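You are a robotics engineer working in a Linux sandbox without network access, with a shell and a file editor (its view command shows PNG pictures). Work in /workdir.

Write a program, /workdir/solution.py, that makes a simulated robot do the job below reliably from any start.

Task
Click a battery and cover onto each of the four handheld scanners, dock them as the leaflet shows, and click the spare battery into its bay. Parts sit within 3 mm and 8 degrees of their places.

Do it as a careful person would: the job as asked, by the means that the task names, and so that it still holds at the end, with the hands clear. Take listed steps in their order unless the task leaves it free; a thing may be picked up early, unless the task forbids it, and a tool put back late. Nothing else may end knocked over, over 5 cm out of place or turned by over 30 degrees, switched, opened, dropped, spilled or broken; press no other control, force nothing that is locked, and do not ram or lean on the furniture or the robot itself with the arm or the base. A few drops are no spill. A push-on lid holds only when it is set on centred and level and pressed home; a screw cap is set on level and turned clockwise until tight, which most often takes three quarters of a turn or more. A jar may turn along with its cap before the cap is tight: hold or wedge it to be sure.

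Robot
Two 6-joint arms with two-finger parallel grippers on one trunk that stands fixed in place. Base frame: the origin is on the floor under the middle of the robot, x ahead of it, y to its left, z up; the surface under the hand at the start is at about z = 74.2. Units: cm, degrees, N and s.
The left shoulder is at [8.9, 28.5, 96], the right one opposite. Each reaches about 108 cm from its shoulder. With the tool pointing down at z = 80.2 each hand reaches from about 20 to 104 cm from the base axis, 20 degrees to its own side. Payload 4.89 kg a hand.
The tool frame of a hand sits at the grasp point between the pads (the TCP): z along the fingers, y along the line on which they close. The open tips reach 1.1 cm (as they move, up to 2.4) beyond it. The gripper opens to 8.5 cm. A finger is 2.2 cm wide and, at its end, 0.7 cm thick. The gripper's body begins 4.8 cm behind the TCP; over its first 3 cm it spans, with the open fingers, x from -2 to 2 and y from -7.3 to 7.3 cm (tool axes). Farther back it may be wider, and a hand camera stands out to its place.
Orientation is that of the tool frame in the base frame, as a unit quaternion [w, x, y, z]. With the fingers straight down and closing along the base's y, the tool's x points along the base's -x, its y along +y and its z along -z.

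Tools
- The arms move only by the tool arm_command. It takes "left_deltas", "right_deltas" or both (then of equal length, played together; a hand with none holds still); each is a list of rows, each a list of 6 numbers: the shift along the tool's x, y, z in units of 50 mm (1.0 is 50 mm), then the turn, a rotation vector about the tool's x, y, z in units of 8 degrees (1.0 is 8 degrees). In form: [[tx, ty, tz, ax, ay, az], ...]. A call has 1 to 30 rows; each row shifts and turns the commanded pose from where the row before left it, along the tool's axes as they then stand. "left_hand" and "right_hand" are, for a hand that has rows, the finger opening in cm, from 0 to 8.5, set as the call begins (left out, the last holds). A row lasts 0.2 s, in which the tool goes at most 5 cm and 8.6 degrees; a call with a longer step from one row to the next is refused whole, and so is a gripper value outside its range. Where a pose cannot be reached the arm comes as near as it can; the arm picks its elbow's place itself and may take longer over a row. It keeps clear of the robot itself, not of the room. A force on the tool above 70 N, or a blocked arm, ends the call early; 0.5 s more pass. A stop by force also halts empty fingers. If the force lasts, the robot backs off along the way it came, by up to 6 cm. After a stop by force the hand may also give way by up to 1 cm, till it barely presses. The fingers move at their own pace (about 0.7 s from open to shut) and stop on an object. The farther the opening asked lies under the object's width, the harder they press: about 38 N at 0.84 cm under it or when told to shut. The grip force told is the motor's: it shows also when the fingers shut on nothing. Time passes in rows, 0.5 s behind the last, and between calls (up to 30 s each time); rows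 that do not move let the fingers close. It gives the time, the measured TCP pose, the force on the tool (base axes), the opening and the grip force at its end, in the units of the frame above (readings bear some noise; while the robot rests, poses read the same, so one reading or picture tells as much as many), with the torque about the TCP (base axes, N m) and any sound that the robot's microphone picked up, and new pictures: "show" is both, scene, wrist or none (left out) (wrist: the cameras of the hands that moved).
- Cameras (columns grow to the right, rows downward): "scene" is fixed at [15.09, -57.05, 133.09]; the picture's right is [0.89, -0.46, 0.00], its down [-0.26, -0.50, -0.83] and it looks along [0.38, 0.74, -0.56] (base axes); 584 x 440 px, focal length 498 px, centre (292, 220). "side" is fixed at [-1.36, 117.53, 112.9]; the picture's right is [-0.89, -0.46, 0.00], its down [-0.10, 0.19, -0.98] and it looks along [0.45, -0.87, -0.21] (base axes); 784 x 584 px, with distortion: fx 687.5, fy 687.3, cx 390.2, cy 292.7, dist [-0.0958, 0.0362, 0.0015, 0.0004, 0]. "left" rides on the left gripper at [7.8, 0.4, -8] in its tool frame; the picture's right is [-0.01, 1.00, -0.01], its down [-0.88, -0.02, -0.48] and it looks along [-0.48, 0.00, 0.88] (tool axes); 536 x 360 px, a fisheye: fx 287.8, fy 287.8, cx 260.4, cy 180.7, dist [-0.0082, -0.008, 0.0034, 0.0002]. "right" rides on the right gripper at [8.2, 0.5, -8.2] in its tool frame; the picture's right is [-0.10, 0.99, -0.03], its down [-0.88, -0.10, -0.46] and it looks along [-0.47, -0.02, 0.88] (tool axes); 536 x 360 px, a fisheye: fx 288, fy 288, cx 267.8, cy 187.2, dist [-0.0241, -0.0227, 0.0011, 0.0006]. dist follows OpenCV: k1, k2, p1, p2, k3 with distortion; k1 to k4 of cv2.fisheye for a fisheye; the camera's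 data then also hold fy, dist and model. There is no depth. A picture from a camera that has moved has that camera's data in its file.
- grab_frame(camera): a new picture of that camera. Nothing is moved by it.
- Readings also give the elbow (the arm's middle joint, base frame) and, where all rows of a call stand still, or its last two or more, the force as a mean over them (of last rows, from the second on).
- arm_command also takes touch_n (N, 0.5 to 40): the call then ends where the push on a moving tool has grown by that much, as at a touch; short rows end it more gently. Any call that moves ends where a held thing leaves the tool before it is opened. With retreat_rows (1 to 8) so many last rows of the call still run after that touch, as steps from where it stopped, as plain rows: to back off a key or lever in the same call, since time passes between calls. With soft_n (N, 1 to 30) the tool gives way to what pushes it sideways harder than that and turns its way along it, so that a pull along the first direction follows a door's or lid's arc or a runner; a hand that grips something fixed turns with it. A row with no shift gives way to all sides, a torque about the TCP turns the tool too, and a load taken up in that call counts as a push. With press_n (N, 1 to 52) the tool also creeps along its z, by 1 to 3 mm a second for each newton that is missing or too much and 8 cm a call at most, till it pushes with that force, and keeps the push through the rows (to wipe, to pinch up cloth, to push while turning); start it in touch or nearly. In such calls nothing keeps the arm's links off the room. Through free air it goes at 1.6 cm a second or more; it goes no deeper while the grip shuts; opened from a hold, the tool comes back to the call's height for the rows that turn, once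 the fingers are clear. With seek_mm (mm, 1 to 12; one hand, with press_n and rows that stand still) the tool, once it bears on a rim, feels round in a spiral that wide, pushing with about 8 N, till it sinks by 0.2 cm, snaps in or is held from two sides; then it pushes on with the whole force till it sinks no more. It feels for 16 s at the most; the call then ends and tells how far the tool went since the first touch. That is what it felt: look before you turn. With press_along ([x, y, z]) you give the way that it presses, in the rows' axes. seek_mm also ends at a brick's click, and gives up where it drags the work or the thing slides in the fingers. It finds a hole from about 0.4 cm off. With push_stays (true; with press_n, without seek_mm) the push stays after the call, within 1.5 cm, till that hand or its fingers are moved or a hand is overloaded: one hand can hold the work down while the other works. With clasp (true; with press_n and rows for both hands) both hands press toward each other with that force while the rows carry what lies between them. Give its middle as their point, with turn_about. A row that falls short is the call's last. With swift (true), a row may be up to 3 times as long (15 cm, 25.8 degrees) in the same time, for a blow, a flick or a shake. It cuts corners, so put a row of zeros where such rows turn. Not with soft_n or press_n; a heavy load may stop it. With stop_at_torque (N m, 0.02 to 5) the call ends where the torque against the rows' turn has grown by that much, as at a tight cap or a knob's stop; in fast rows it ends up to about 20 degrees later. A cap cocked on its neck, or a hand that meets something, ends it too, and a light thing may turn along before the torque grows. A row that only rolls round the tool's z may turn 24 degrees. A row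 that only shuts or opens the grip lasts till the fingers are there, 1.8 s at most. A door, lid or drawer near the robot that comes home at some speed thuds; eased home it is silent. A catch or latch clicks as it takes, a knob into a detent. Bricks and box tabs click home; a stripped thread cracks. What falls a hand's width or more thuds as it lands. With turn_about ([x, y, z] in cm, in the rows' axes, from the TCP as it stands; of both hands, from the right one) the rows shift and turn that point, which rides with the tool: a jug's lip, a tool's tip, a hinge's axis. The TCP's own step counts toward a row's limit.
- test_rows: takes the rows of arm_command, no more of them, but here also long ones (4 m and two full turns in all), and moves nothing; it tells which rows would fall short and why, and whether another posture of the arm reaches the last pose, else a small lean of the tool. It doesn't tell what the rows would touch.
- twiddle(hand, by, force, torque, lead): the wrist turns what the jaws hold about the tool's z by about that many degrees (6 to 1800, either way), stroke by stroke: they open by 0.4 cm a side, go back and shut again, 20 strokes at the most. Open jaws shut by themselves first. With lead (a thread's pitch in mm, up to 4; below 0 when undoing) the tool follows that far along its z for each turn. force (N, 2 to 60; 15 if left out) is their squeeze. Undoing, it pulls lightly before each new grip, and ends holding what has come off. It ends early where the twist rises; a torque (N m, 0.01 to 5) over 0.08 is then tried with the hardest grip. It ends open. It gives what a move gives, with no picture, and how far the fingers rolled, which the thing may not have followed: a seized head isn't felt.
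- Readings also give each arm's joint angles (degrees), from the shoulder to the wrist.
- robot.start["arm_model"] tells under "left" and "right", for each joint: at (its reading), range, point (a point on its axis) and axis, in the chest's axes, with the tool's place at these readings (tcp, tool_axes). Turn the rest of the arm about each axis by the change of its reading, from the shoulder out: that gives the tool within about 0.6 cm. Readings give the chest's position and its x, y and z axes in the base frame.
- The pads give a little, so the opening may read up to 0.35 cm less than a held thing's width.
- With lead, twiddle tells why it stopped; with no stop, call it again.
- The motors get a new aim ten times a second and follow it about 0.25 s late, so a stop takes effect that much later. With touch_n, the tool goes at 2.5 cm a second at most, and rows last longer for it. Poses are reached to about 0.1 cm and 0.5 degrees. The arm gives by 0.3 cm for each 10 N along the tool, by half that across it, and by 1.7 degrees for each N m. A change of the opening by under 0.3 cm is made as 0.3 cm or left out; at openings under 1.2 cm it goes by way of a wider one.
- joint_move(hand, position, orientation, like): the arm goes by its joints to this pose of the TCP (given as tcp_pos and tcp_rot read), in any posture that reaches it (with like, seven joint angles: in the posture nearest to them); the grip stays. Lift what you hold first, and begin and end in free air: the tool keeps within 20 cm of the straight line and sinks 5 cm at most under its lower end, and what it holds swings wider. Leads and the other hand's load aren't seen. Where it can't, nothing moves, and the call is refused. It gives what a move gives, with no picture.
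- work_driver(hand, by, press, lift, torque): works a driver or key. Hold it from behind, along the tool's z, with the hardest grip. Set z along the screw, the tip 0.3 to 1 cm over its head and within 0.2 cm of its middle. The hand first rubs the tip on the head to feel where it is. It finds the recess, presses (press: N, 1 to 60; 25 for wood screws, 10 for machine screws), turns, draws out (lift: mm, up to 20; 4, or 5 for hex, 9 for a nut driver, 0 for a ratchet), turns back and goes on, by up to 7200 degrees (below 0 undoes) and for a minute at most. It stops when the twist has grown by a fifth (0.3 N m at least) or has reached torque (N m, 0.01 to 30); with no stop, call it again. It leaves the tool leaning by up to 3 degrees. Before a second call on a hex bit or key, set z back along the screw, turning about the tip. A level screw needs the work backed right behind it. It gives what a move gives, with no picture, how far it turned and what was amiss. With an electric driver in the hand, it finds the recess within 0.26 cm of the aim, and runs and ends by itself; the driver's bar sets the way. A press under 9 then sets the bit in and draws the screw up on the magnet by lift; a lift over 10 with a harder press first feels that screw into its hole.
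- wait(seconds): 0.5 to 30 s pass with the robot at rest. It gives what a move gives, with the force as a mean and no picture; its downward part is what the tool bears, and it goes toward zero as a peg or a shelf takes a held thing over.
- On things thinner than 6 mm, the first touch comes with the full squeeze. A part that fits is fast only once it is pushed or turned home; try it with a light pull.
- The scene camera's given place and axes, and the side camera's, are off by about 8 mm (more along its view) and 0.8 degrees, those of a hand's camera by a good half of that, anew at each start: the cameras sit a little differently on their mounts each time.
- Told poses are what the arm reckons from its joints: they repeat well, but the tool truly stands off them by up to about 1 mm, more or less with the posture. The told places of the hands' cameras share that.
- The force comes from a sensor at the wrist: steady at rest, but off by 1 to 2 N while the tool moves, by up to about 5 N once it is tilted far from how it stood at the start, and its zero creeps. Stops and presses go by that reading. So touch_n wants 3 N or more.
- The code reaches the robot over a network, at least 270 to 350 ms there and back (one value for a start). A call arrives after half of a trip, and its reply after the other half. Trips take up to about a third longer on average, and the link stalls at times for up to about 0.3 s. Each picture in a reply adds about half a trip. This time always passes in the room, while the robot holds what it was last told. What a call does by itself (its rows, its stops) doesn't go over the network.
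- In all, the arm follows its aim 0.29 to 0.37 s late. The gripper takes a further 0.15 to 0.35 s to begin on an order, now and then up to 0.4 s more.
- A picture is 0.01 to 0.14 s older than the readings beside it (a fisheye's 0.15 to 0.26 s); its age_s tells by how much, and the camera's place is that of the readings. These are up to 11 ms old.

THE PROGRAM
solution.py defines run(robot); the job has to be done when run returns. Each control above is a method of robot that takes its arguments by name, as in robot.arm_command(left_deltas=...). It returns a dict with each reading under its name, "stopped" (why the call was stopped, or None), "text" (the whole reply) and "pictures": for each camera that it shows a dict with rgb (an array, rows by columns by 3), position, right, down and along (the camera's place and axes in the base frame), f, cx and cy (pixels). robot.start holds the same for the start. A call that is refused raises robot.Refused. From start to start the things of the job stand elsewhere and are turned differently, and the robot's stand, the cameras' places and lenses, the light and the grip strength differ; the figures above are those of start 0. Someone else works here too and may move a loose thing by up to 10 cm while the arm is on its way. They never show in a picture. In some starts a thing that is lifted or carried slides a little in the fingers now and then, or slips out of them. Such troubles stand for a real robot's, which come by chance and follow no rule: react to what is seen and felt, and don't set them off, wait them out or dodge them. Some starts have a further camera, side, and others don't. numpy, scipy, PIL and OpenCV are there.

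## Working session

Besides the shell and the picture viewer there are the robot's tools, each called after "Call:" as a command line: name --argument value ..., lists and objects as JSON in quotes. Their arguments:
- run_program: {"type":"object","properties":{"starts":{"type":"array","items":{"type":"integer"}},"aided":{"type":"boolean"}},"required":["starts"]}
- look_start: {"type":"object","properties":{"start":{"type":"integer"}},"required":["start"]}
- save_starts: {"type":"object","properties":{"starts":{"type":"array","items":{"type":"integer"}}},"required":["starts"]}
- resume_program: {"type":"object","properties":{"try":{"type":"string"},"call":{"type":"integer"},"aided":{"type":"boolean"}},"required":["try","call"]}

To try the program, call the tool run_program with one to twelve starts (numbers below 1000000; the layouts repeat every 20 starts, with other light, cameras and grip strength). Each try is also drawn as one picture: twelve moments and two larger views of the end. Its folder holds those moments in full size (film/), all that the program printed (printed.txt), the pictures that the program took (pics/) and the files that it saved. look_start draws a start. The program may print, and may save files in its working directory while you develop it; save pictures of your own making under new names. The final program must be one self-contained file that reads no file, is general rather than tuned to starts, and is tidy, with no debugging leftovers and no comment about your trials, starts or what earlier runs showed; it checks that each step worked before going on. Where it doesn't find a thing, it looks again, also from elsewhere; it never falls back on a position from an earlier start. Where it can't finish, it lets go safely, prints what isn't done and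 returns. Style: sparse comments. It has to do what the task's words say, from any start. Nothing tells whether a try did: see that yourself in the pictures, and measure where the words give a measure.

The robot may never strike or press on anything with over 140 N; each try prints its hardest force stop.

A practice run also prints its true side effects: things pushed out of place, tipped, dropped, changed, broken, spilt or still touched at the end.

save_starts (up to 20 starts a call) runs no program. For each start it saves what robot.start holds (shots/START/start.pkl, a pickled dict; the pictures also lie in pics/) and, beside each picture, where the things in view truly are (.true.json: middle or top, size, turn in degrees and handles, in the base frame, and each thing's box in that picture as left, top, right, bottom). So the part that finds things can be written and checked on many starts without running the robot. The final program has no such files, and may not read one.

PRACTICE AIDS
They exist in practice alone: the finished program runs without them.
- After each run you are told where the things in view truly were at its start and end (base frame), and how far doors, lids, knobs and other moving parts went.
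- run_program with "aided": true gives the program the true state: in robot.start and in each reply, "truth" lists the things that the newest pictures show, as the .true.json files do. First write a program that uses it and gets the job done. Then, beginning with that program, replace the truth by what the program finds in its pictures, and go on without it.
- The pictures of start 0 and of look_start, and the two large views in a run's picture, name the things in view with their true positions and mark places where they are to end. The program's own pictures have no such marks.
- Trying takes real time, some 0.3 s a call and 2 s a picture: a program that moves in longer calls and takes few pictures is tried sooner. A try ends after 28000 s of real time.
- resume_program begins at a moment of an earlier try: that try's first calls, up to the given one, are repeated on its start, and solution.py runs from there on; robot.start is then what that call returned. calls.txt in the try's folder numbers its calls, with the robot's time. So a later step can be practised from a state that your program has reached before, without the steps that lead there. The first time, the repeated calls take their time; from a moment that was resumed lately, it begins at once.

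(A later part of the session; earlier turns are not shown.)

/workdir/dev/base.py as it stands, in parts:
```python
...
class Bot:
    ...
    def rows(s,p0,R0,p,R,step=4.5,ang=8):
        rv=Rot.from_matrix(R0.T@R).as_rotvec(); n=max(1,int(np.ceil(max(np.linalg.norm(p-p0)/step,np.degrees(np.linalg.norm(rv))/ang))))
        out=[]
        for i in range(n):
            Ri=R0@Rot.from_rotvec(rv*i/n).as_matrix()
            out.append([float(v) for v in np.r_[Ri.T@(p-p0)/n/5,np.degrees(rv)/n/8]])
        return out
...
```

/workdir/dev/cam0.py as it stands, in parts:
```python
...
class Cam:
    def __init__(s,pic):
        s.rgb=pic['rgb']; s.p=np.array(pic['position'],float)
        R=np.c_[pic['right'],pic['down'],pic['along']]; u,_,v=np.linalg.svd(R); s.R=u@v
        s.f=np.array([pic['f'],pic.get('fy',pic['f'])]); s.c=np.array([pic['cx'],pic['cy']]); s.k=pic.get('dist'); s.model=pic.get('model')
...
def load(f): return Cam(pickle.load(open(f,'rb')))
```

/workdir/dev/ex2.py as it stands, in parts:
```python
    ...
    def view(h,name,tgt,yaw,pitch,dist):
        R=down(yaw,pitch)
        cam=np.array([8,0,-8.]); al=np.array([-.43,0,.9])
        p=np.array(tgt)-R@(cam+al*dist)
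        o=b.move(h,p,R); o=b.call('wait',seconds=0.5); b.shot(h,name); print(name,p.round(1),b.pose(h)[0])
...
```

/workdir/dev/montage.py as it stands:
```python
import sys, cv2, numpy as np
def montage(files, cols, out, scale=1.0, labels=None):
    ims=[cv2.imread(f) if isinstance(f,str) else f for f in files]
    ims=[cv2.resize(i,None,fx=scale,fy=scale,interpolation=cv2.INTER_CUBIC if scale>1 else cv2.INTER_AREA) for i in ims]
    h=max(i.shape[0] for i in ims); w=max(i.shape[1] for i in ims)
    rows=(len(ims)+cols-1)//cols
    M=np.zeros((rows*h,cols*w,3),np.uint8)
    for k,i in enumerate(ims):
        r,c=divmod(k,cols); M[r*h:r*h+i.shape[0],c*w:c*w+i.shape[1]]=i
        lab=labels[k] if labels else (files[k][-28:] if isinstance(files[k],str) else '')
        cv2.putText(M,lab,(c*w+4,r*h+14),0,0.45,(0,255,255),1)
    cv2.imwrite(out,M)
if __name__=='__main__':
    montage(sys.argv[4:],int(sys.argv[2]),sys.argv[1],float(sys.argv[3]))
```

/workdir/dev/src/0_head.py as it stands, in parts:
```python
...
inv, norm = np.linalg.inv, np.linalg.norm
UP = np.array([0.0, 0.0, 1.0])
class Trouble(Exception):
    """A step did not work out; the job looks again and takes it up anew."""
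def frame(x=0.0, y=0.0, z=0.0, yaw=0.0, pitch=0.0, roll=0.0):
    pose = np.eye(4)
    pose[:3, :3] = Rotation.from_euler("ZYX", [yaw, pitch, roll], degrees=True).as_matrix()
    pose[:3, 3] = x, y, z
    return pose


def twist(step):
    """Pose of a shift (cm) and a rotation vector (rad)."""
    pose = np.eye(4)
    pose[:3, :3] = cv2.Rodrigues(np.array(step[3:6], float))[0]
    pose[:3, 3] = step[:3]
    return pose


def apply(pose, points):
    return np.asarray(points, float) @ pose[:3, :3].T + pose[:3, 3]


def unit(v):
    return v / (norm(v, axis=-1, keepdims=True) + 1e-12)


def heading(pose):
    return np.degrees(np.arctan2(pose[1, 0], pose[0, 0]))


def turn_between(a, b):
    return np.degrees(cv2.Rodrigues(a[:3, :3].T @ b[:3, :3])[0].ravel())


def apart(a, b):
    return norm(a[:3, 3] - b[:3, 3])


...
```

View /workdir/tmp/m1.png

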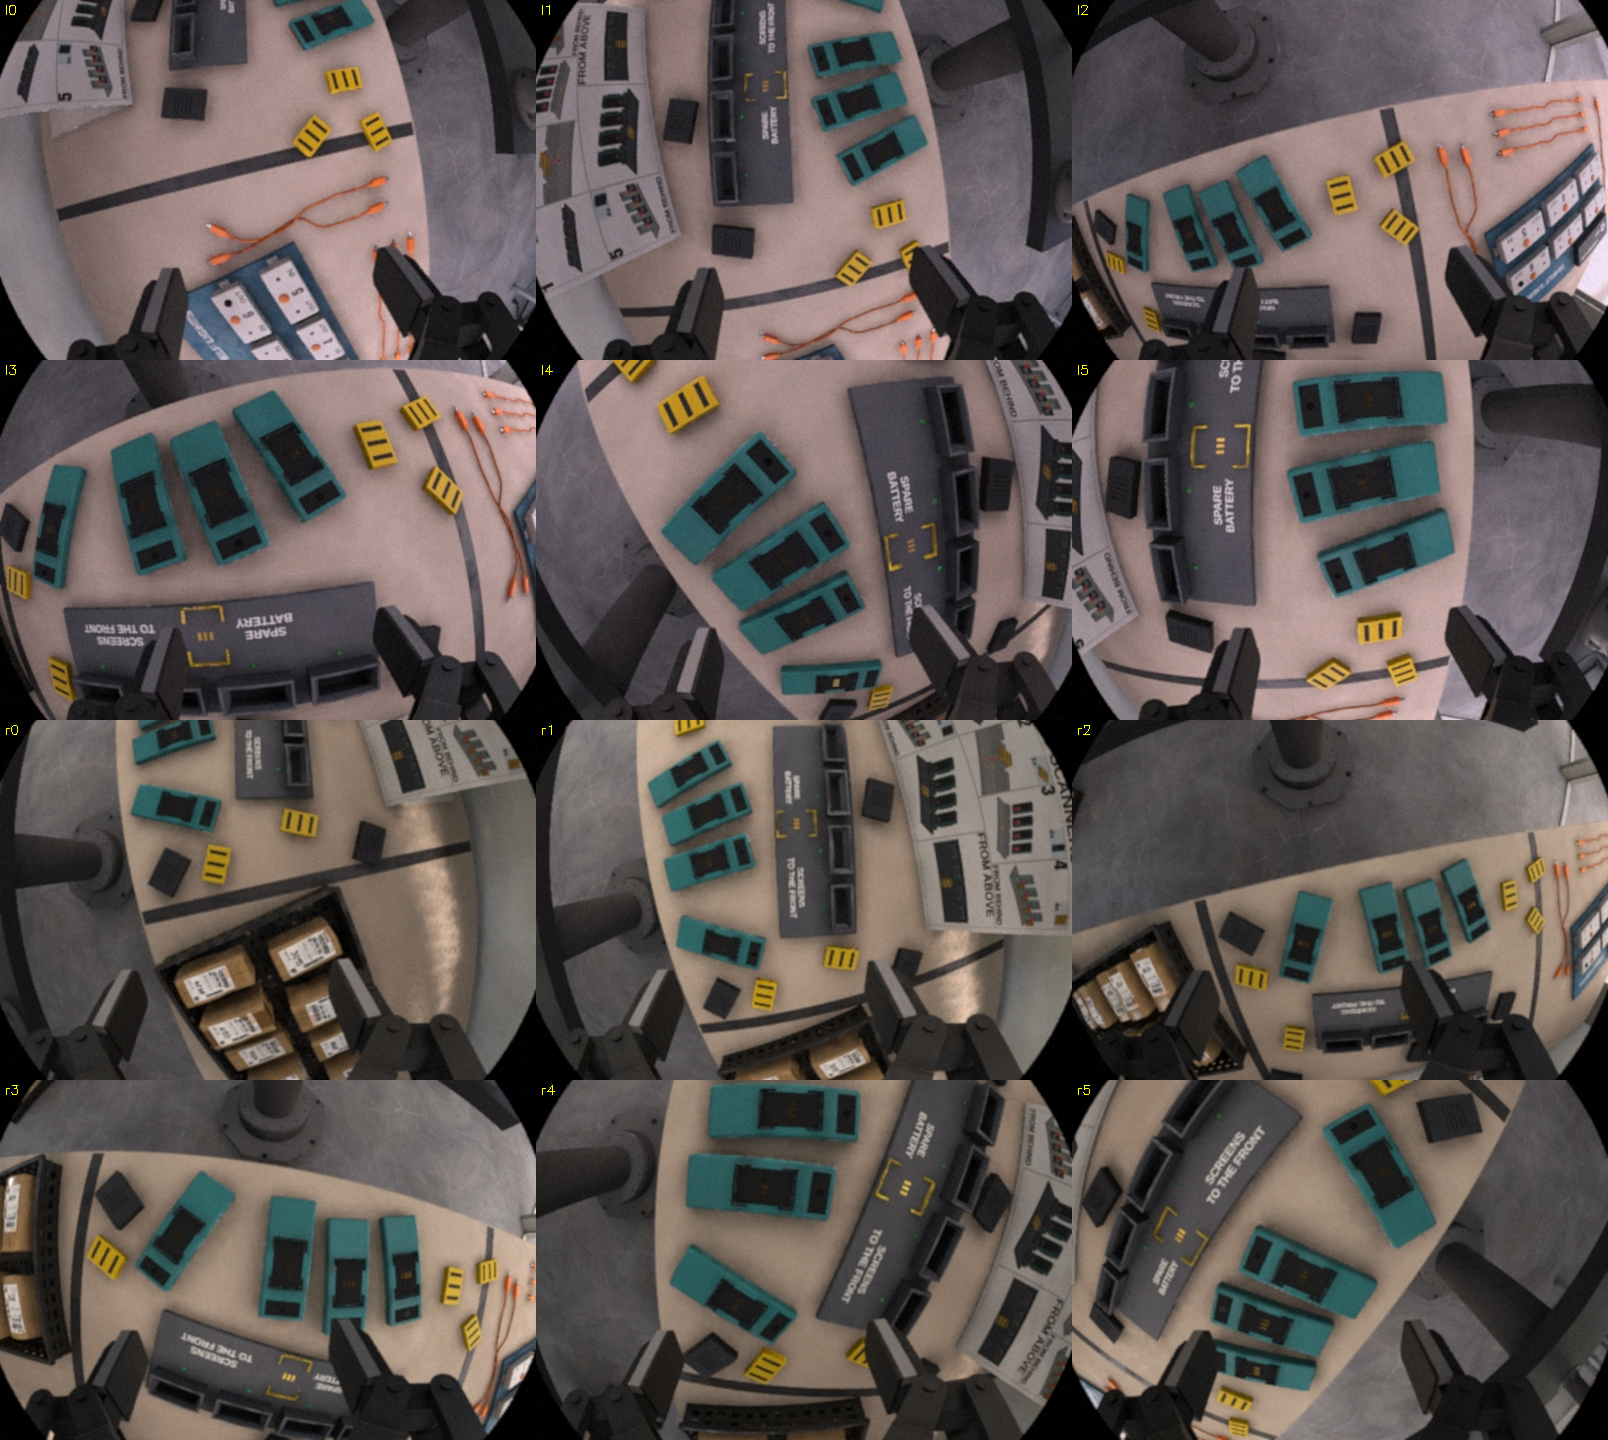

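```bash
cd /workdir && cat > dev/src/1_shapes.py <<'E'


# ---------------------------------------------------------------- what the things look like

YELLOW = np.array([0.5, 0.5, -1.0])
TEAL = np.array([-1.0, 0.5, 0.5])
BRIGHT = np.array([0.3, 0.5, 0.2])
GREEN_BLUE = np.array([0.0, 0.6, 0.4])
AXES = np.eye(3)


class Shape:
    """A rigid kind of thing: solid blocks, visible edges and a template seen from above.

    Its frame lies in the middle of the underside, with z up and y along its length.
    """

    def __init__(self, name, size, tint, symmetric=True):
        self.name, self.size, self.tint, self.symmetric = name, np.array(size), tint, symmetric
        self.blocks, self.marks, self.patches = [], [], []

    def block(self, low, high):
        low, high = np.array(low, float), np.array(high, float)
        self.blocks.append(((low + high) / 2, (high - low) / 2))

    def edge(self, a, b, face, out, tint, weight=1.0, detail=9.0, radius=None, line=False):
        """An edge across which `tint` falls toward `out`; with a radius, only on the outline."""
        a, b = np.array(a, float), np.array(b, float)
        count = int(np.clip(norm(b - a) / 0.45, 2, 18))
        for t in (np.arange(count) + 0.5) / count:
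            self.marks.append([*(a + (b - a) * t), *unit(b - a), *face, *out, *tint,
                               weight, detail, -1 if radius is None else radius, line])

    def body(self, height, radius, weight=1.0):
        half = np.array([self.size[0], self.size[1], height]) / 2
        self.block(half * (-1, -1, 0), half * (1, 1, 2))
        for k, s, t in itertools.product(range(3), (-1, 1), (-1, 1)):
            face, out = s * AXES[k - 1], t * AXES[k - 2]
            middle = half[2] * UP + (face + out) * (half - radius)
            span = AXES[k] * (half[k] - radius - 0.15)
            shaded = min(face[2], out[2]) < 0 or k == 2
            self.edge(middle - span, middle + span, face, out, self.tint,
                      weight * (0.4 if shaded else 1.0), radius=radius)

    def panel(self, centre, size, tint, face=UP, level=None, **how):
        """A rectangle on a level face in which `tint` is higher than around it."""
        centre = np.array(centre, float)
        for k, s in itertools.product(range(2), (-1, 1)):
            middle = centre + s * AXES[k] * size[k] / 2
            span = AXES[1 - k] * max(size[1 - k] / 2 - 0.2, 0.1)
            self.edge(middle - span, middle + span, face, s * AXES[k], tint, **how)
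        if level is not None:
            self.patches.append((centre, size, level))

    def brackets(self, centre, tint, inset=0.0, **how):
        """The four corner walls of a battery bay."""
        for sx, sy in itertools.product((-1, 1), repeat=2):
            corner = np.array(centre) + (sx * (2.1 - inset), sy * (3.1 - inset), 0)
            for k, out in ((0, sy * AXES[1]), (1, sx * AXES[0])):
                back = -(sx, sy)[k] * AXES[k]
                self.edge(corner + 0.25 * back, corner + 1.3 * back, UP, out, tint, **how)

    def template(self, scale, surround):
        margin = 0.9
        xs, ys = (np.arange(-n, n + 1) / scale for n in ((self.size[:2] / 2 + margin) * scale).astype(int))
        image = np.full((len(ys), len(xs)), surround, np.float32)
        for centre, size, level in [((0, 0), self.size, 1.0)] + self.patches:
            inside = [np.clip((size[k] / 2 - abs(v - centre[k])) * scale + 0.5, 0, 1)
                      for k, v in enumerate((xs, ys))]
            image += np.outer(inside[1], inside[0]) * (level - image)
        return image


SCANNER_BAY = frame(0, 0.65, 1.88)
SPARE_BAY = frame(0, -2.8, 1.6)
POCKETS = [frame(x, 3.4, 1.6) for x in (-13.2, -4.4, 4.4, 13.2)]


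def battery_shape():
    shape = Shape("battery", (3.6, 5.6, 1.3), YELLOW)
    shape.body(1.3, 0.05, weight=0.6)
    for y in (-1.8, 0, 1.8):
        shape.panel((0, y, 1.32), (2.8, 0.6), -BRIGHT, level=0.0, detail=0.6)
    return shape


def cover_shape():
    shape = Shape("cover", (4.7, 6.7, 1.7), -BRIGHT)
    shape.body(1.7, 0.05)
    for y in (-1.2, -0.6, 0, 0.6, 1.2):
        shape.edge((-1.3, y, 1.7), (1.3, y, 1.7), UP, AXES[1], -4 * BRIGHT, detail=0.25, line=True)
    return shape


def scanner_shape():
    shape = Shape("scanner", (5.6, 14.7, 1.88), TEAL, symmetric=False)
    shape.body(1.88, 0.3)
    shape.panel((0, 5.95, 1.9), (4.2, 1.8), -GREEN_BLUE, level=0.2, detail=0.6)
    shape.patches.append((SCANNER_BAY[:3, 3], (4.2, 6.2), 0.2))
    shape.brackets((0, 0.65, 2.1), -GREEN_BLUE, detail=0.7)
    return shape


def dock_shape():
    shape = Shape("dock", (36, 12.6, 1.6), -BRIGHT, symmetric=False)
    shape.body(1.6, 0.2)
    shape.brackets((0, -2.8, 1.85), 2 * YELLOW, inset=0.15, line=True, weight=2.0)
    for pocket in POCKETS:
        x, y, z = pocket[:3, 3]
        shape.block((x - 3.6, y - 1.7, z), (x + 3.6, y + 1.7, 4.2))
        shape.panel((x, y, 4.2), (6.9, 3.1), 3 * BRIGHT, line=True, detail=0.45)
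        shape.patches.append(((x, y), (6.4, 2.6), 1.3))
    shape.patches += [((-6, -3.2), (5.6, 2.3), 0.6), ((10, -3.2), (9.3, 2.3), 0.6)]
    return shape


BATTERY, COVER, SCANNER, DOCK = battery_shape(), cover_shape(), scanner_shape(), dock_shape()
WANTED = {DOCK: 1, SCANNER: 4, BATTERY: 5, COVER: 4}


def tip_depth(opening):
    """How far the fingertips reach beyond the TCP."""
    return np.sqrt(33.05 - (opening / 2 - 0.55) ** 2) - 3.3


def gripper_blocks(opening):
    tip, inner = tip_depth(opening), opening / 2
    hand = Shape("gripper", (0, 0, 0), None)
    for s in (-1, 1):
        for half, y0, y1, z0, z1 in ((1.15, 0, 1.0, 1.6, 0), (1.15, 0, 1.7, 3.8, 1.6),
                                     (2.0, -0.3, 2.6, 5.2, 3.8), (2.0, -1.2, 4.4, 7.2, 5.2)):
            ys = sorted((s * (inner + y0), s * (inner + y1)))
            hand.block((-half, ys[0], tip - z0), (half, ys[1], tip - z1))
    hand.block((-3.8, -7.3, -16), (3.8, 7.3, -5.6))
    return hand.blocks


class Solids:
    """Oriented boxes, for clearance and line-of-sight questions."""

    def __init__(self, placed):
        boxes = [(pose[:3, :3], apply(pose, centre), half) for pose, blocks in placed for centre, half in blocks]
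        self.axes, self.centres, self.halves = (np.array(column) for column in zip(*boxes))

    def local(self, points):
        return (points[None] - self.centres[:, None]) @ self.axes

    def distance(self, points):
        q = abs(self.local(points)) - self.halves[:, None]
        return (norm(np.maximum(q, 0), axis=2) + np.minimum(q.max(2), 0)).min(0)

    def hide(self, eye, points):
        start = self.local(eye[None])
        way = self.local(points) - start + 1e-9
        a, b = (-self.halves[:, None] - start) / way, (self.halves[:, None] - start) / way
        enter, leave = np.minimum(a, b).max(2), np.maximum(a, b).min(2)
        return ((enter < leave) & (leave > 0) & (enter < 1 - 0.25 / norm(points - eye, axis=1))).any(0)
E
cat > dev/src/2_vision.py <<'E'


# ---------------------------------------------------------------- seeing

FLAT = (0, 1, 5)
HELD = (1, 2, 3)


class View:
    """One picture of a hand's fisheye camera."""

    def __init__(self, picture, hand, tool, opening):
        self.hand, self.tool, self.opening = hand, tool, opening
        self.image = cv2.GaussianBlur(np.asarray(picture["rgb"], np.float32), (0, 0), 0.7)
        u, _, v = np.linalg.svd(np.column_stack([picture[k] for k in ("right", "down", "along")]))
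        self.told = np.eye(4)
        self.told[:3, :3], self.told[:3, 3] = u @ v, picture["position"]
        self.focal = np.array([picture["f"], picture.get("fy", picture["f"])])
        self.centre = np.array([picture["cx"], picture["cy"]])
        self.lens = [*picture["dist"][3::-1], 1.0]

    @property
    def pose(self):
        return self.told @ twist(self.hand.mount_error)

    def pixels(self, q):
        r = np.hypot(q[..., 0], q[..., 1]) + 1e-9
        angle = np.arctan2(r, q[..., 2])
        return q[..., :2] * (angle * np.polyval(self.lens, angle ** 2) / r)[..., None] * self.focal + self.centre

    def project(self, points):
        return self.pixels(apply(inv(self.pose), points))

    def frames(self, points, border=4):
        q = apply(inv(self.pose), points)
        uv = self.pixels(q)
        limit = np.array(self.image.shape[1::-1]) - border
        return ((uv > border) & (uv < limit)).all(-1) & (unit(q)[..., 2] > 0.62)

    def sample(self, uv):
        uv = uv.astype(np.float32)
        return cv2.remap(self.image, uv[..., 0], uv[..., 1], cv2.INTER_LINEAR, borderMode=cv2.BORDER_REPLICATE)

    def solids(self, placed=()):
        return Solids([(self.tool, gripper_blocks(self.opening)), *placed])

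    def colours(self, grid, placed=()):
        """The colours at a grid of points, and where they can be seen."""
        seen = self.frames(grid)
        coarse = grid[::3, ::3]
        hidden = self.solids(placed).hide(self.pose[:3, 3], coarse.reshape(-1, 3)).reshape(coarse.shape[:2])
        hidden = cv2.dilate(hidden.astype(np.uint8), np.ones((2, 2))).repeat(3, 0).repeat(3, 1)
        return self.sample(self.project(grid)), seen & (hidden[:grid.shape[0], :grid.shape[1]] == 0)


class Edges:
    """The edges of a shape that a view ought to show, and the picture's response across them."""

    def __init__(self, view, shape, pose, solids, reach):
        marks = np.array(shape.marks)
        points, along, face, out, tint = (marks[:, k:k + 3] for k in range(0, 15, 3))
        weight, detail, radius, line = marks[:, 15:].T
        self.view, self.pose = view, pose
        camera = inv(view.pose) @ pose
        eye = inv(camera)[:3, 3]
        sight = unit(eye - points)
        across = unit(np.cross(along, sight))
        outline = radius >= 0
        across *= np.sign((across * (out + face * outline[:, None])).sum(1))[:, None]
        points = points + across * np.maximum(radius, 0)[:, None]
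        facing, beside = (sight * face).sum(1), (sight * out).sum(1)
        scale = view.focal[0] / norm(eye - points, axis=1)
        keep = np.where(outline, facing * beside < 0, facing > 0.25)
        keep &= detail * scale * np.where(outline, 1, abs((across * out).sum(1))) > 2.6
        total = weight[keep].sum()
        world = apply(pose, points)
        keep &= view.frames(world) & ~solids.hide(view.pose[:3, 3], world)
        self.shown = weight[keep].sum() / max(total, 1e-6)
        self.points, self.weight, self.line = points[keep], weight[keep], line[keep] > 0
        if keep.sum() < 8:
            self.shown = 0.0
            return
        self.scale = np.median(scale[keep])

        def shift(step):
            return (view.pixels(apply(camera, self.points + 1e-3 * step)) - self.uv) / 1e-3

        self.uv = view.pixels(apply(camera, self.points))
        tangent = unit(shift(along[keep]))
        self.normal = tangent[:, ::-1] * (1, -1)
        self.normal *= np.sign((self.normal * shift(across[keep])).sum(1))[:, None]
        motions = [*AXES, *(np.cross(axis, self.points) for axis in AXES)]
        self.slopes = np.column_stack([(shift(m) * self.normal).sum(1) for m in motions])
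        self.reach = int(reach * self.scale) + 5
        steps = np.arange(-self.reach - 2, self.reach + 3)[None, :, None] * self.normal[:, None] + self.uv[:, None]
        colour = sum(view.sample(steps + k * tangent[:, None]) for k in (-1.5, 0, 1.5)) / 3
        level = (colour * tint[keep][:, None]).sum(2)
        fall = (level[:, 1:-3] - level[:, 3:-1]) / 2
        ridge = (2 * level[:, 2:-2] - level[:, :-4] - level[:, 4:]) / 4
        self.response = np.where(self.line[:, None], ridge, fall)

    def best_step(self, free, spans):
        """Exhaustive search for the small motion that lays the edges on the picture's."""
        slopes = self.slopes[:, free]
        counts = np.clip(spans * np.percentile(abs(slopes), 85, axis=0) / 1.5, 1, 10).astype(int) + 1
        steps = np.array(list(itertools.product(*(np.linspace(-s, s, 2 * n + 1) for s, n in zip(spans, counts)))))
        merit = np.maximum(self.response, 0)
        merit = cv2.GaussianBlur(merit / (merit + 10), (5, 1), 0.8)
        index = np.clip(np.rint(steps @ slopes.T).astype(int) + self.reach, 0, 2 * self.reach)
        return steps[np.argmax(merit[np.arange(len(merit)), index] @ self.weight)]

    def offsets(self, within):
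        """For each mark, the distance (px) to the picture's edge; NaN where there is none."""
        r = self.response
        peak = (r[:, 1:-1] >= r[:, :-2]) & (r[:, 1:-1] > r[:, 2:])
        place = np.arange(1 - self.reach, self.reach)
        merit = np.where(peak & (abs(place) <= within), r[:, 1:-1], 0)
        k = merit.argmax(1)
        a, b, c = (r[np.arange(len(r)), k + i] for i in range(3))
        strong = (merit.max(1) > 2.5) & (b > 0.4 * r[:, self.reach - 4:self.reach + 5].max(1))
        return np.where(strong, place[k] + 0.5 * (a - c) / np.minimum(a - 2 * b + c, -1e-6), np.nan)


def fit(views, shape, pose, free=FLAT, slack=(1.0, 8.0), placed=()):
    """Refine a pose within `slack` (cm, degrees); returns it, the share of edges that agree, and the share in sight."""
    free = list(free)
    spans = np.array([slack[0] if k < 3 else np.radians(slack[1]) for k in free])
    solids = [view.solids(placed) for view in views]

    def moved(step):
        full = np.zeros(6)
        full[free] = step
        return pose @ twist(full)

    def edges(reach):
        found = (Edges(view, shape, pose, s, reach) for view, s in zip(views, solids))
        return [e for e in found if e.shown > 0]

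    if len(free) <= 3:
        for share in (1.0, 0.25):
            found = edges(share * (1.5 * slack[0] + np.radians(slack[1]) * shape.size.max() / 2))
            if found:
                pose = moved(max(found, key=lambda e: e.shown * e.scale).best_step(free, share * spans))
    for within in (3, 2, 2):
        found = edges(0)
        if not found:
            return pose, 0.0, 0.0
        offset = np.concatenate([e.offsets(within) for e in found])
        slopes = np.vstack([e.slopes[:, free] for e in found])
        weight = np.concatenate([e.weight for e in found])
        hit, offset, step = np.isfinite(offset), np.nan_to_num(offset), np.zeros(len(free))
        for _ in range(5):
            w = weight * hit / (1 + ((offset - slopes @ step) / 0.8) ** 2)
            step = np.linalg.solve(slopes.T * w @ slopes + np.diag(0.3 / spans ** 2), slopes.T @ (w * offset))
        pose = moved(step)
    tolerance = np.concatenate([np.full(len(e.weight), 0.8 + 0.03 * e.scale) for e in found])
    agree = hit & (abs(offset - slopes @ step) < tolerance)
    return pose, weight[agree].sum() / weight.sum(), max(e.shown for e in found)


def level_grid(centre, radius, scale, z):
    steps = np.arange(-int(radius * scale), int(radius * scale) + 1) / scale
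    x, y = np.meshgrid(centre[0] + steps, centre[1] + steps)
    return np.dstack([x, y, np.full_like(x, z)])


def spot(view, shape, bench, centre, radius, placed=()):
    """Rough poses at which the picture, seen from above, is like the shape lying on the bench."""
    scale, turn, surround, floor = {DOCK: (1.5, 4, 0.0, 0.45), SCANNER: (2, 10, -0.2, 0.55),
                                    BATTERY: (3.5, 12, 0.3, 0.5), COVER: (2, 12, 0.0, 0.55)}[shape]
    grid = level_grid(centre, radius, scale, bench + 0.85 * shape.size[2])
    colour, seen = view.colours(grid, placed)
    if seen.sum() < 50:
        return []
    level = (colour @ shape.tint).astype(np.float32)
    level[~seen] = np.median(level[seen])
    grain = 5 * (np.indices(level.shape).sum(0) % 2 * 2 - 1).astype(np.float32)
    template = shape.template(scale, surround)
    middle, found = len(grid) // 2, []
    for yaw in range(0, 180 if shape.symmetric else 360, turn):
        warp = cv2.getRotationMatrix2D((middle, middle), yaw, 1)
        turned = cv2.warpAffine(level, warp, level.shape, borderMode=cv2.BORDER_REPLICATE)
        match = cv2.matchTemplate(turned + grain, template, cv2.TM_CCOEFF_NORMED)
        for v, u in np.argwhere((match > floor) & (match == cv2.dilate(match, np.ones((7, 7))))):
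            x, y = (np.array([u, v]) + np.array(template.shape[::-1]) // 2 - middle) / scale
            found.append((match[v, u], frame(*centre[:2], bench, yaw) @ frame(x, y)))
    kept = []
    for likeness, pose in sorted(found, key=lambda f: -f[0]):
        if all(apart(pose, other) > 0.7 * shape.size[:2].min() for _, other in kept):
            kept.append((likeness, pose))
    return kept[:3 * WANTED[shape]]
E
cat > dev/off.py <<'E'
import sys,glob,pickle,json,re,types,time
sys.path.insert(0,'/workdir/dev')
src=''.join(open(f).read() for f in sorted(glob.glob('/workdir/dev/src/*.py')))
exec(compile(src,'/workdir/tmp/all.py','exec')); open('/workdir/tmp/all.py','w').write(src)
from montage import montage
np.set_printoptions(precision=2,suppress=True,linewidth=200)
NAMES={'charging dock':DOCK,'handheld scanner':SCANNER,'scanner battery':BATTERY,'battery cover':COVER}
class FakeHand:
    def __init__(s,n): s.name=n; s.mount_error=np.zeros(6)
def survey_set(s):
    d=sorted(glob.glob(f'/workdir/runs/0??_start{s}'))
    d=[x for x in d if glob.glob(x+'/r6.pkl')][0]
    H={'l':FakeHand('left'),'r':FakeHand('right')}; V={}; T=[]
    for h in 'lr':
        for i in range(7):
            p=pickle.load(open(f'{d}/{h}{i}.pkl','rb')); V[h+str(i)]=View(p,H[h],p['tcp'],p['opening'])
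            for t in p['truth']:
                if t['name'] in NAMES and not any(np.hypot(*(np.array(t['centre'][:2])-o['centre'][:2]))<1 for o in T): T.append(t)
    bench=np.mean([t['centre'][2]-{DOCK:2.1,SCANNER:1.1,BATTERY:0.65,COVER:0.83}[NAMES[t['name']]] for t in T])
    return V,[(NAMES[t['name']],frame(*t['centre'][:2],bench,t['yaw'])) for t in T],bench,H
def yaw_err(a,b,shape):
    m=180 if shape.symmetric else 360
    return (heading(a)-heading(b)+m/2)%m-m/2
def draw(view,items,k=2,placed=(),gain=1.0):
    im=cv2.resize(np.clip(view.image[...,::-1]*gain,0,255).astype(np.uint8),None,fx=k,fy=k,interpolation=cv2.INTER_CUBIC)
    for shape,pose in items:
        e=Edges(view,shape,pose,view.solids(placed),0)
        if e.shown==0: continue
        o=e.offsets(2)
        for uv,d in zip(e.uv,o):
            c=(0,0,255) if not np.isfinite(d) else (0,255,0) if abs(d)<0.8+0.03*e.scale else (255,0,255)
            cv2.circle(im,tuple(np.rint(((uv+0.5)*k-0.5)*16).astype(int)),16,c,-1,cv2.LINE_AA,4)
    return im
E
cat > dev/t1.py <<'E'
from off import *
for s in map(int,sys.argv[1:]):
    V,T,bench,H=survey_set(s); t0=time.time(); rows=[]
    for n in ('l0','l1','r0','r1'):
        v=V[n]
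        for shape in WANTED:
            for like,p in spot(v,shape,74.2,v.pose[:2,3],48):
                p2,sup,shown=fit([v],shape,p)
                tr=[(apart(p2,q),i) for i,(sh,q) in enumerate(T) if sh is shape]; d,i=min(tr)
                rows.append((shape.name,i if d<2.2 and abs(yaw_err(p2,T[i][1],shape))<8 else -1,like,sup,shown,n,p2))
    print('start',s,'t',round(time.time()-t0,1))
    for shape in WANTED:
        good=[max([(r[2]*r[3],r[2],r[3],r[4]) for r in rows if r[1]==i],default=(0,0,0,0)) for i,(sh,q) in enumerate(T) if sh is shape]
        bad=sorted([(r[2]*r[3],r[2],r[3],r[4],*r[6][:2,3]) for r in rows if r[0]==shape.name and r[1]<0])[::-1][:1]
        print('  ',shape.name.ljust(8),'worst true',np.array(min(good)),'best false',np.array(bad).ravel())
E
cd dev && python3 t1.py 100 101 102 103
```

```text
start 100 t 0.9
   dock     worst true [0.43 0.45 0.94 0.77] best false []
   scanner  worst true [0.61 0.85 0.71 1.  ] best false [ 0.2   0.58  0.35  0.56 34.44  0.22]
   battery  worst true [0.74 0.79 0.94 1.  ] best false []
   cover    worst true [0 0 0 0] best false [  0.63   0.75   0.83   1.   105.08   1.33]
start 101 t 0.9
   dock     worst true [0.53 0.57 0.93 1.  ] best false []
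   scanner  worst true [0.74 0.81 0.92 1.  ] best false [ 0.32  0.56  0.57  0.35 53.9  -4.5 ]
   battery  worst true [0.75 0.78 0.96 1.  ] best false []
   cover    worst true [0.57 0.69 0.83 1.  ] best false [  0.56   0.77   0.72   1.    96.47 -26.26]
start 102 t 0.9
   dock     worst true [0.66 0.66 0.99 0.89] best false [  0.09   0.46   0.2    0.69  70.25 -20.32]
   scanner  worst true [0.82 0.88 0.93 1.  ] best false [ 0.4   0.55  0.73  0.18 53.3  24.68]
   battery  worst true [0.75 0.77 0.97 1.  ] best false []
   cover    worst true [0.63 0.73 0.86 1.  ] best false [ 0.63  0.8   0.79  0.46 86.75 25.1 ]
start 103 t 0.9
   dock     worst true [0.58 0.6  0.96 0.82] best false [ 0.07  0.47  0.14  0.5  32.13 45.58]
   scanner  worst true [0.59 0.73 0.81 0.64] best false [ 0.31  0.56  0.54  0.35 53.91 10.49]
   battery  worst true [0.64 0.76 0.85 1.  ] best false []
   cover    worst true [0.59 0.71 0.83 1.  ] best false [ 0.55  0.74  0.74  0.49 53.15 29.2 ]
```

```bash
cd /workdir/dev && cat > t2.py <<'E'
from off import *
s=int(sys.argv[1]); V,T,bench,H=survey_set(s); ims=[]
for n in sys.argv[2:]:
    v=V[n]; items=[]
    for shape,p in T:
        others=[(q,sh.blocks) for sh,q in T if q is not p]+([(p,shape.blocks[1:])] if shape is DOCK else [])
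        p2,sup,shown=fit([v],shape,p,placed=others)
        if shown>0.3: items.append((shape,p2)); print(n,shape.name,round(sup,2),round(shown,2),(p2-p)[:2,3],round(yaw_err(p2,p,shape),1),end=' | ')
    print(); ims.append(draw(v,items,gain=1.4))
montage(ims,2,'../tmp/m1.png',1,sys.argv[2:])
E
python3 t2.py 100 l1 r0 l3 r4
```

```text
l1 dock 0.94 0.77 [0.02 0.1 ] 0.4 | l1 scanner 0.93 1.0 [-0.02 -0.02] 1.0 | l1 scanner 0.89 1.0 [ 0.07 -0.02] -0.0 | l1 scanner 0.9 1.0 [ 0.08 -0.05] 0.1 | l1 battery 0.97 1.0 [-0.    0.18] -0.0 | l1 battery 0.92 0.54 [-0.05  0.07] -0.5 | l1 battery 0.99 1.0 [0.17 0.12] 0.3 | l1 battery 0.96 1.0 [-0.09  0.07] 0.8 | l1 cover 1.0 1.0 [-0.02  0.09] 0.8 | l1 cover 0.95 1.0 [-0.1   0.09] 0.8 | 
r0 dock 0.89 0.37 [-0.69  0.42] 0.6 | r0 scanner 0.84 0.33 [-0.03  0.27] -0.7 | r0 scanner 0.71 1.0 [-0.15  0.23] 0.5 | r0 battery 0.95 1.0 [-0.11  0.51] -0.3 | r0 cover 0.77 1.0 [0.1  0.39] -0.2 | r0 cover 0.88 1.0 [-0.28  0.38] 0.4 | 
l3 dock 0.86 0.3 [ 0.11 -0.01] -0.4 | l3 scanner 0.78 0.64 [-0.03 -0.1 ] 0.3 | l3 scanner 0.95 1.0 [ 0.21 -0.17] -0.1 | l3 scanner 0.99 0.98 [ 0.26 -0.2 ] 0.3 | l3 scanner 0.97 0.84 [ 0.34 -0.24] 0.3 | l3 battery 0.95 1.0 [ 0.06 -0.03] -0.1 | l3 battery 0.96 1.0 [ 0.03 -0.01] 0.3 | l3 battery 0.98 1.0 [ 0.02 -0.03] 0.8 | l3 cover 1.0 0.37 [ 0.43 -0.45] 1.3 | l3 cover 1.0 1.0 [ 0.09 -0.07] 0.7 | l3 cover 0.86 0.5 [-0.05 -0.09] 0.1 | 
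r4 dock 0.69 0.63 [-1.28  0.17] 0.3 | r4 scanner 0.72 0.4 [-0.68 -0.06] -0.5 | r4 scanner 0.65 1.0 [-0.68  0.35] 0.1 | r4 scanner 0.7 1.0 [-0.71  0.8 ] -0.4 | r4 battery 0.95 1.0 [-0.6   1.18] 0.2 | r4 battery 0.98 0.8 [-1.48  0.49] 0.6 | r4 cover 0.7 0.79 [-0.36  0.86] 1.9 | r4 cover 0.72 1.0 [-0.99  0.84] -0.1 | 
```

View /workdir/tmp/m1.png

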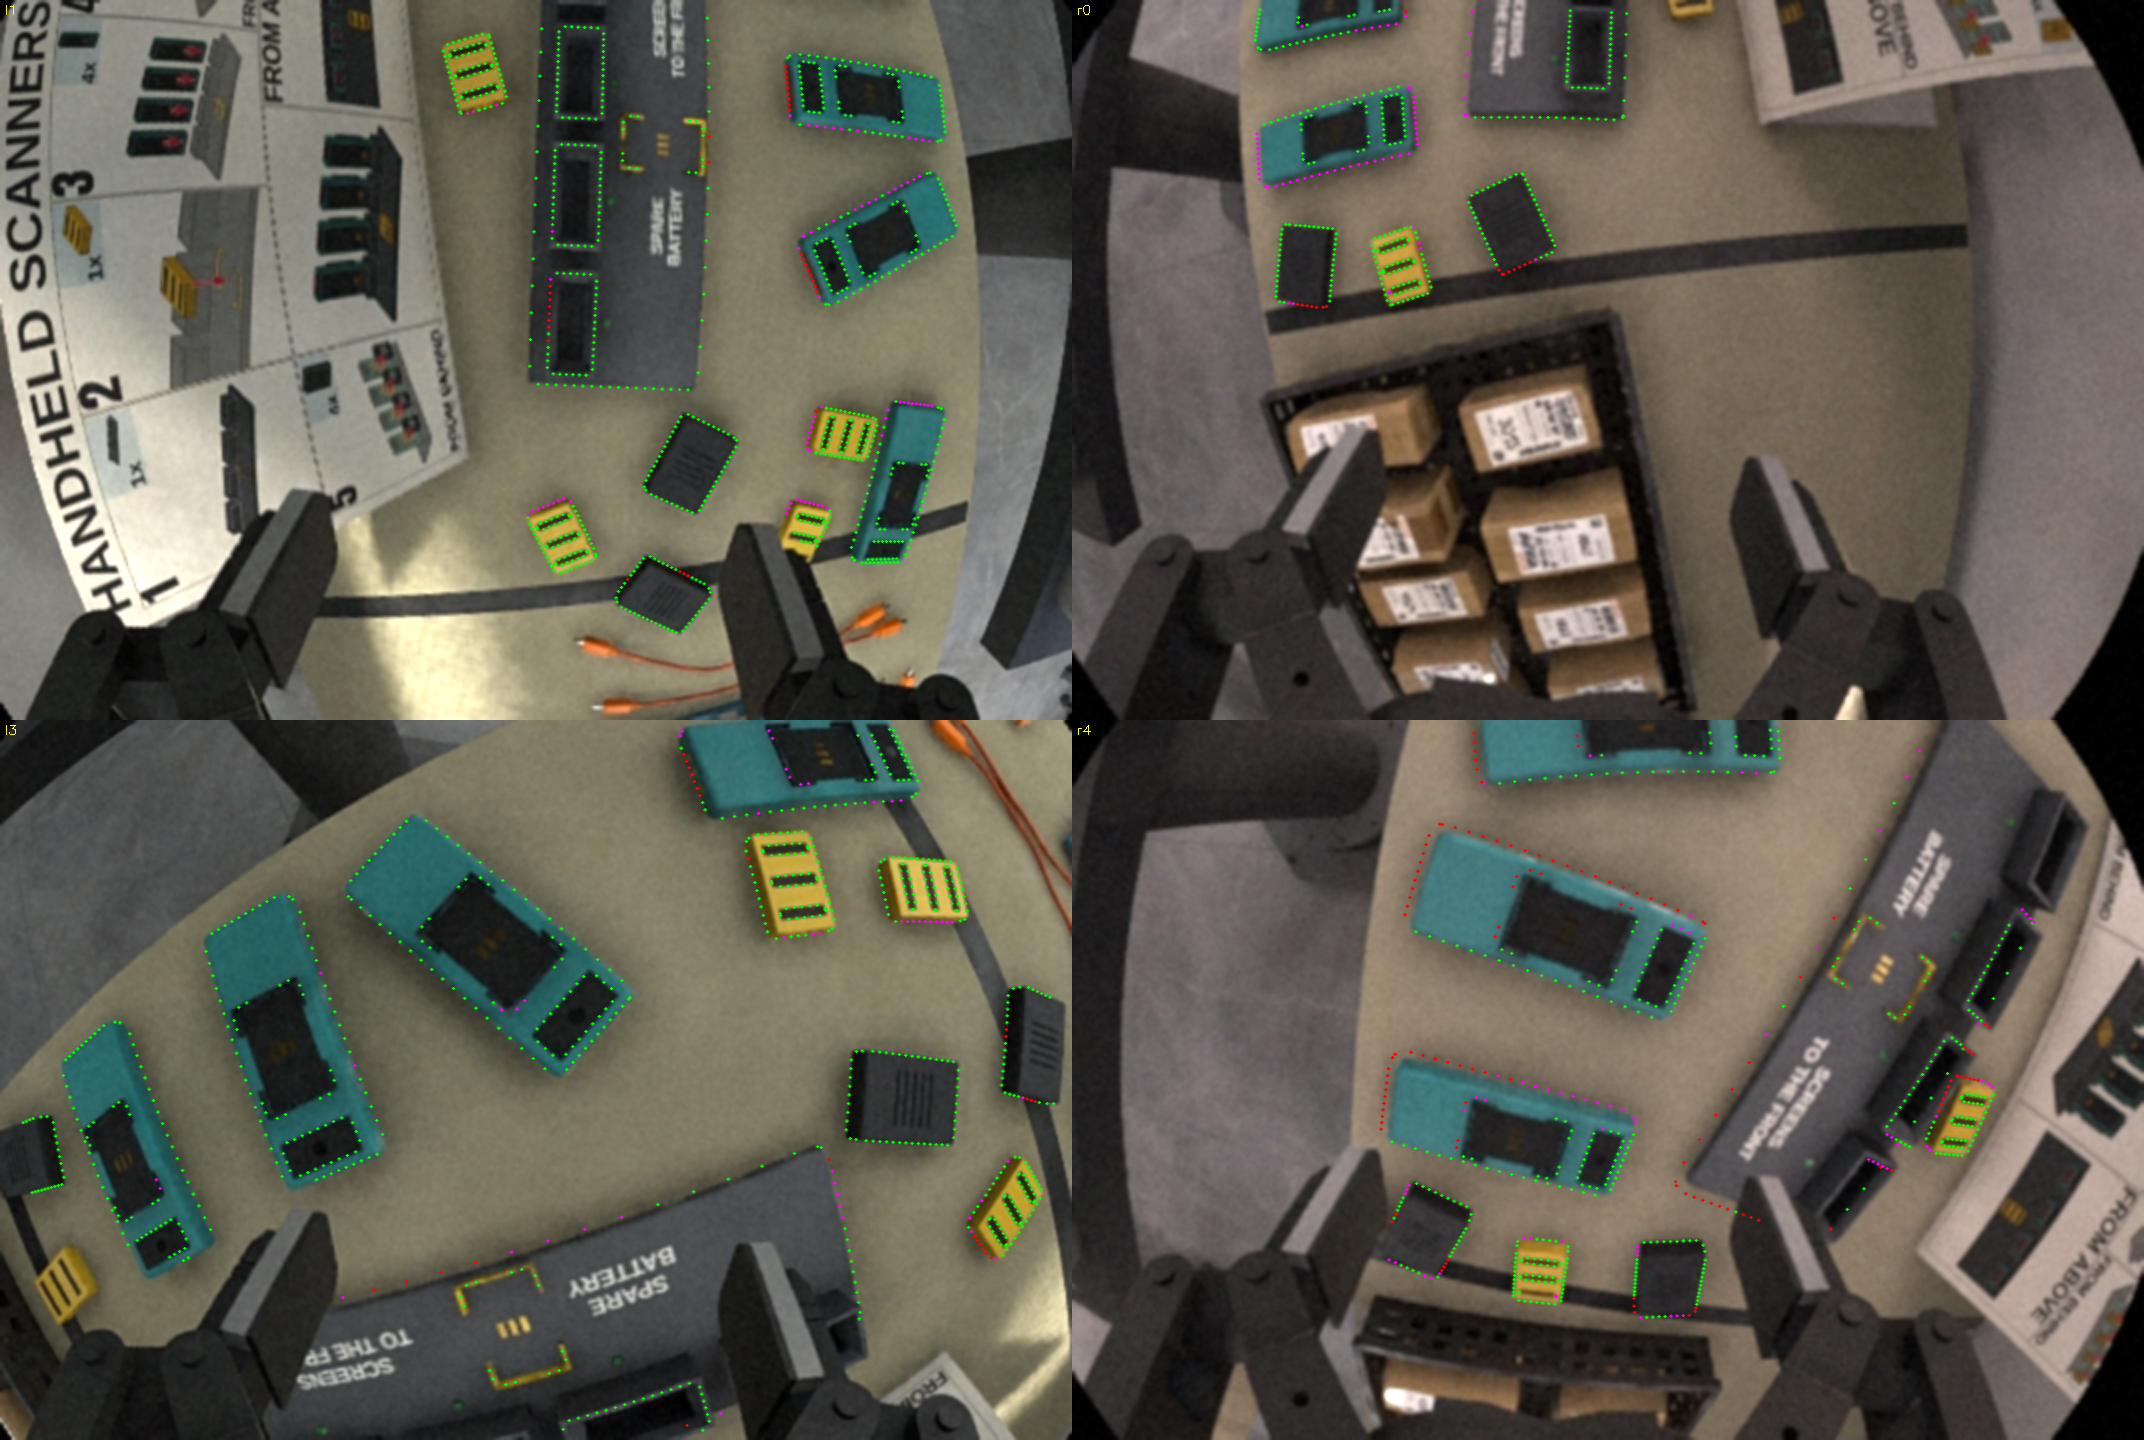

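```bash
cd /workdir/dev && cat >> src/2_vision.py <<'E'


def calibrate(views, things):
    """Adjust the cameras' mounts, the bench's height and the things' places until all views agree."""
    hands = list({view.hand.name: view.hand for view in views}.values())
    count = 6 * len(hands) + 1 + 3 * len(things)
    for slack in ((1.8, 5), (0.6, 2), (0.3, 1), (0.3, 1)):
        rows, misses, weights = [], [], []
        for view, (k, thing) in itertools.product(views, enumerate(things)):
            placed = [(t.pose, t.shape.blocks[t is thing:]) for t in things]
            pose, support, shown = fit([view], thing.shape, thing.pose, slack=slack, placed=placed)
            if support < 0.55 or shown < 0.35:
                continue
            edges = Edges(view, thing.shape, pose, view.solids(placed), 0)
            if edges.shown == 0:
                continue
            offset, camera, gap = edges.offsets(2), inv(pose) @ view.pose, inv(pose) @ thing.pose
            turn, first = camera[:3, :3], 6 * hands.index(view.hand)
            carried = np.block([[turn, np.cross(camera[:3, 3], turn.T).T], [np.zeros((3, 3)), turn]])
            row = np.zeros((len(offset), count))
            row[:, first:first + 6] = -edges.slopes @ carried
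            row[:, -1] = edges.slopes[:, 2]
            row[:, 6 * len(hands) + 3 * k + np.arange(3)] = edges.slopes[:, FLAT]
            rows.append(row)
            gap = np.r_[gap[:3, 3], np.radians(turn_between(np.eye(4), gap))]
            misses.append(np.nan_to_num(offset) - edges.slopes @ gap)
            weights.append(edges.weight * np.isfinite(offset))
        if not rows:
            raise Trouble("nothing to calibrate the cameras on")
        rows, misses, weights = np.vstack(rows), np.concatenate(misses), np.concatenate(weights)
        prior = np.r_[np.tile([4, 4, 4, 1e4, 1e4, 1e4], len(hands)), np.ones(count - 6 * len(hands))]
        w = weights
        for _ in range(8):
            step = np.linalg.solve(rows.T * w @ rows + np.diag(prior), rows.T @ (w * misses))
            w = weights / (1 + ((misses - rows @ step) / 0.7) ** 2)
        for k, hand in enumerate(hands):
            hand.mount_error = hand.mount_error + step[6 * k:6 * k + 6]
        for thing, (x, y, yaw) in zip(things, step[6 * len(hands):-1].reshape(-1, 3)):
            thing.pose = thing.pose @ frame(x, y, step[-1], np.degrees(yaw))
    return np.median(abs(misses - rows @ step)[weights > 0])
E
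cat > t3.py <<'E'
from off import *
class Th:
    def __init__(s,shape,pose): s.shape=shape; s.pose=pose
out={}
for s in map(int,sys.argv[1:]):
    V,T,bench,H=survey_set(s); t0=time.time()
    things=[Th(sh,frame(*p[:2,3],74.2,heading(p))) for sh,p in T]
    vs=[V[h+str(i)] for h in 'lr' for i in (0,1,3,4,5,6)]
    r=calibrate(vs,things)
    e=np.array([(t.pose-p)[:3,3] for t,(sh,p) in zip(things,T)])
    print(s,'res',round(r,2),'t',round(time.time()-t0,1),'mean',e.mean(0),'sd',e[:,:2].std(0),*[np.r_[h.mount_error[:3],np.degrees(h.mount_error[3:])] for h in H.values()])
    out[s]=([h.mount_error for h in H.values()],[t.pose for t in things])
pickle.dump(out,open('../tmp/calib_%s.pkl'%sys.argv[1],'wb'))
E
export OMP_NUM_THREADS=1 OPENBLAS_NUM_THREADS=1; python3 t3.py $(seq 100 109) > ../tmp/o1 & python3 t3.py $(seq 110 119) > ../tmp/o2; wait; cat ../tmp/o1 ../tmp/o2
```

```text
100 res 0.3 t 4.3 mean [-0.04  0.02 -0.1 ] sd [0.04 0.04] [-0.04 -0.39  0.22 -0.3   0.18  0.36] [ 0.39  0.31 -0.6  -0.57 -0.19  0.29]
101 res 0.28 t 4.4 mean [ 0.02  0.08 -0.05] sd [0.07 0.05] [ 0.64 -0.06 -0.06  0.04 -0.04  0.66] [ 0.08  0.33  0.23 -0.28  0.07  0.25]
102 res 0.35 t 4.4 mean [-0.02  0.05 -0.05] sd [0.05 0.06] [-0.37  0.12  0.02 -0.1   0.28  0.08] [ 0.43  0.02 -0.15 -0.01 -0.27  0.29]
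103 res 0.35 t 4.1 mean [ 0.04 -0.03 -0.03] sd [0.09 0.08] [-0.4  -0.49 -0.17 -0.06 -0.16 -0.42] [-0.35 -0.08  0.93  0.17  0.29 -0.24]
104 res 0.32 t 4.2 mean [ 0.03 -0.03 -0.09] sd [0.04 0.04] [-0.29  0.33 -0.34 -0.06  0.38 -0.11] [ 0.35  0.22  0.42  0.57  0.42 -0.38]
105 res 0.3 t 4.2 mean [-0.01 -0.11 -0.02] sd [0.07 0.09] [-0.    0.5   0.62 -0.07  0.42 -0.06] [-0.02 -0.34 -0.31 -0.42  0.23 -0.51]
106 res 0.33 t 4.2 mean [-0.05  0.05 -0.05] sd [0.06 0.07] [ 0.35  0.27 -0.24 -0.48  0.06 -0.54] [ 0.41  0.06 -0.1  -0.37 -0.26 -0.18]
107 res 0.32 t 4.3 mean [ 0.02 -0.03  0.03] sd [0.04 0.04] [-0.09  0.04 -0.84  0.06  0.17 -0.03] [ 0.39 -0.23 -0.63  0.27 -0.08  0.32]
108 res 0.3 t 4.3 mean [ 0.03  0.08 -0.04] sd [0.05 0.06] [ 0.36  0.55 -0.47  0.1   0.26  0.63] [ 0.27 -0.52 -0.82 -0.34 -0.21  0.29]
109 res 0.29 t 4.2 mean [-0.02  0.   -0.14] sd [0.06 0.04] [ 0.42 -0.4   0.6  -0.23 -0.02  0.78] [ 0.07  0.51 -0.15 -0.22  0.16 -0.08]
110 res 0.28 t 4.2 mean [ 0.01 -0.03 -0.04] sd [0.05 0.05] [-0.33  0.3   0.08 -0.5  -0.05 -0.26] [-0.19  0.51 -0.44 -0.05 -0.04  0.31]
111 res 0.32 t 4.5 mean [ 0.08 -0.   -0.02] sd [0.07 0.04] [-0.27  0.13  0.11 -0.49  0.29  0.38] [-0.35 -0.14  0.25  0.    0.32 -0.08]
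112 res 0.31 t 4.3 mean [ 0.04 -0.02  0.  ] sd [0.04 0.05] [ 0.12 -0.03 -0.76  0.09  0.22 -0.22] [ 0.01  0.03  0.24 -0.13 -0.48 -0.43]
113 res 0.29 t 4.2 mean [-0.06  0.05 -0.07] sd [0.04 0.02] [ 0.1   0.45 -0.21  0.16  0.28  0.12] [ 0.07 -0.12  1.24 -0.15 -0.06  0.14]
114 res 0.3 t 3.9 mean [-0.03 -0.04 -0.09] sd [0.06 0.05] [ 0.04  0.28  0.15 -0.5  -0.25  0.46] [ 0.21  0.14 -0.69 -0.01 -0.64  0.51]
115 res 0.36 t 4.1 mean [-0.01 -0.06 -0.16] sd [0.04 0.06] [ 0.06  0.11 -0.18 -0.11  0.5  -0.12] [-0.36 -0.14  0.61 -0.46 -0.42  0.26]
116 res 0.31 t 4.0 mean [ 0.02 -0.   -0.15] sd [0.04 0.04] [ 0.01  0.53 -0.17 -0.27 -0.32 -0.  ] [-0.06 -0.62  0.19  0.01  0.32  0.24]
117 res 0.33 t 4.3 mean [-0.07 -0.06 -0.08] sd [0.07 0.05] [-0.15 -0.04  0.44 -0.53  0.42  0.22] [ 0.23 -0.2   0.86 -0.2  -0.72  0.37]
118 res 0.32 t 4.2 mean [ 0.02  0.04 -0.01] sd [0.06 0.06] [ 0.31 -0.04  0.27  0.33  0.21  0.08] [ 0.74 -0.07 -1.41  0.13  0.14 -0.04]
119 res 0.3 t 4.1 mean [ 0.01 -0.05 -0.04] sd [0.03 0.05] [-0.2  -0.07 -0.46  0.15  0.59 -0.04] [ 0.07 -0.08  0.34 -0.1   0.02 -0.09]
```

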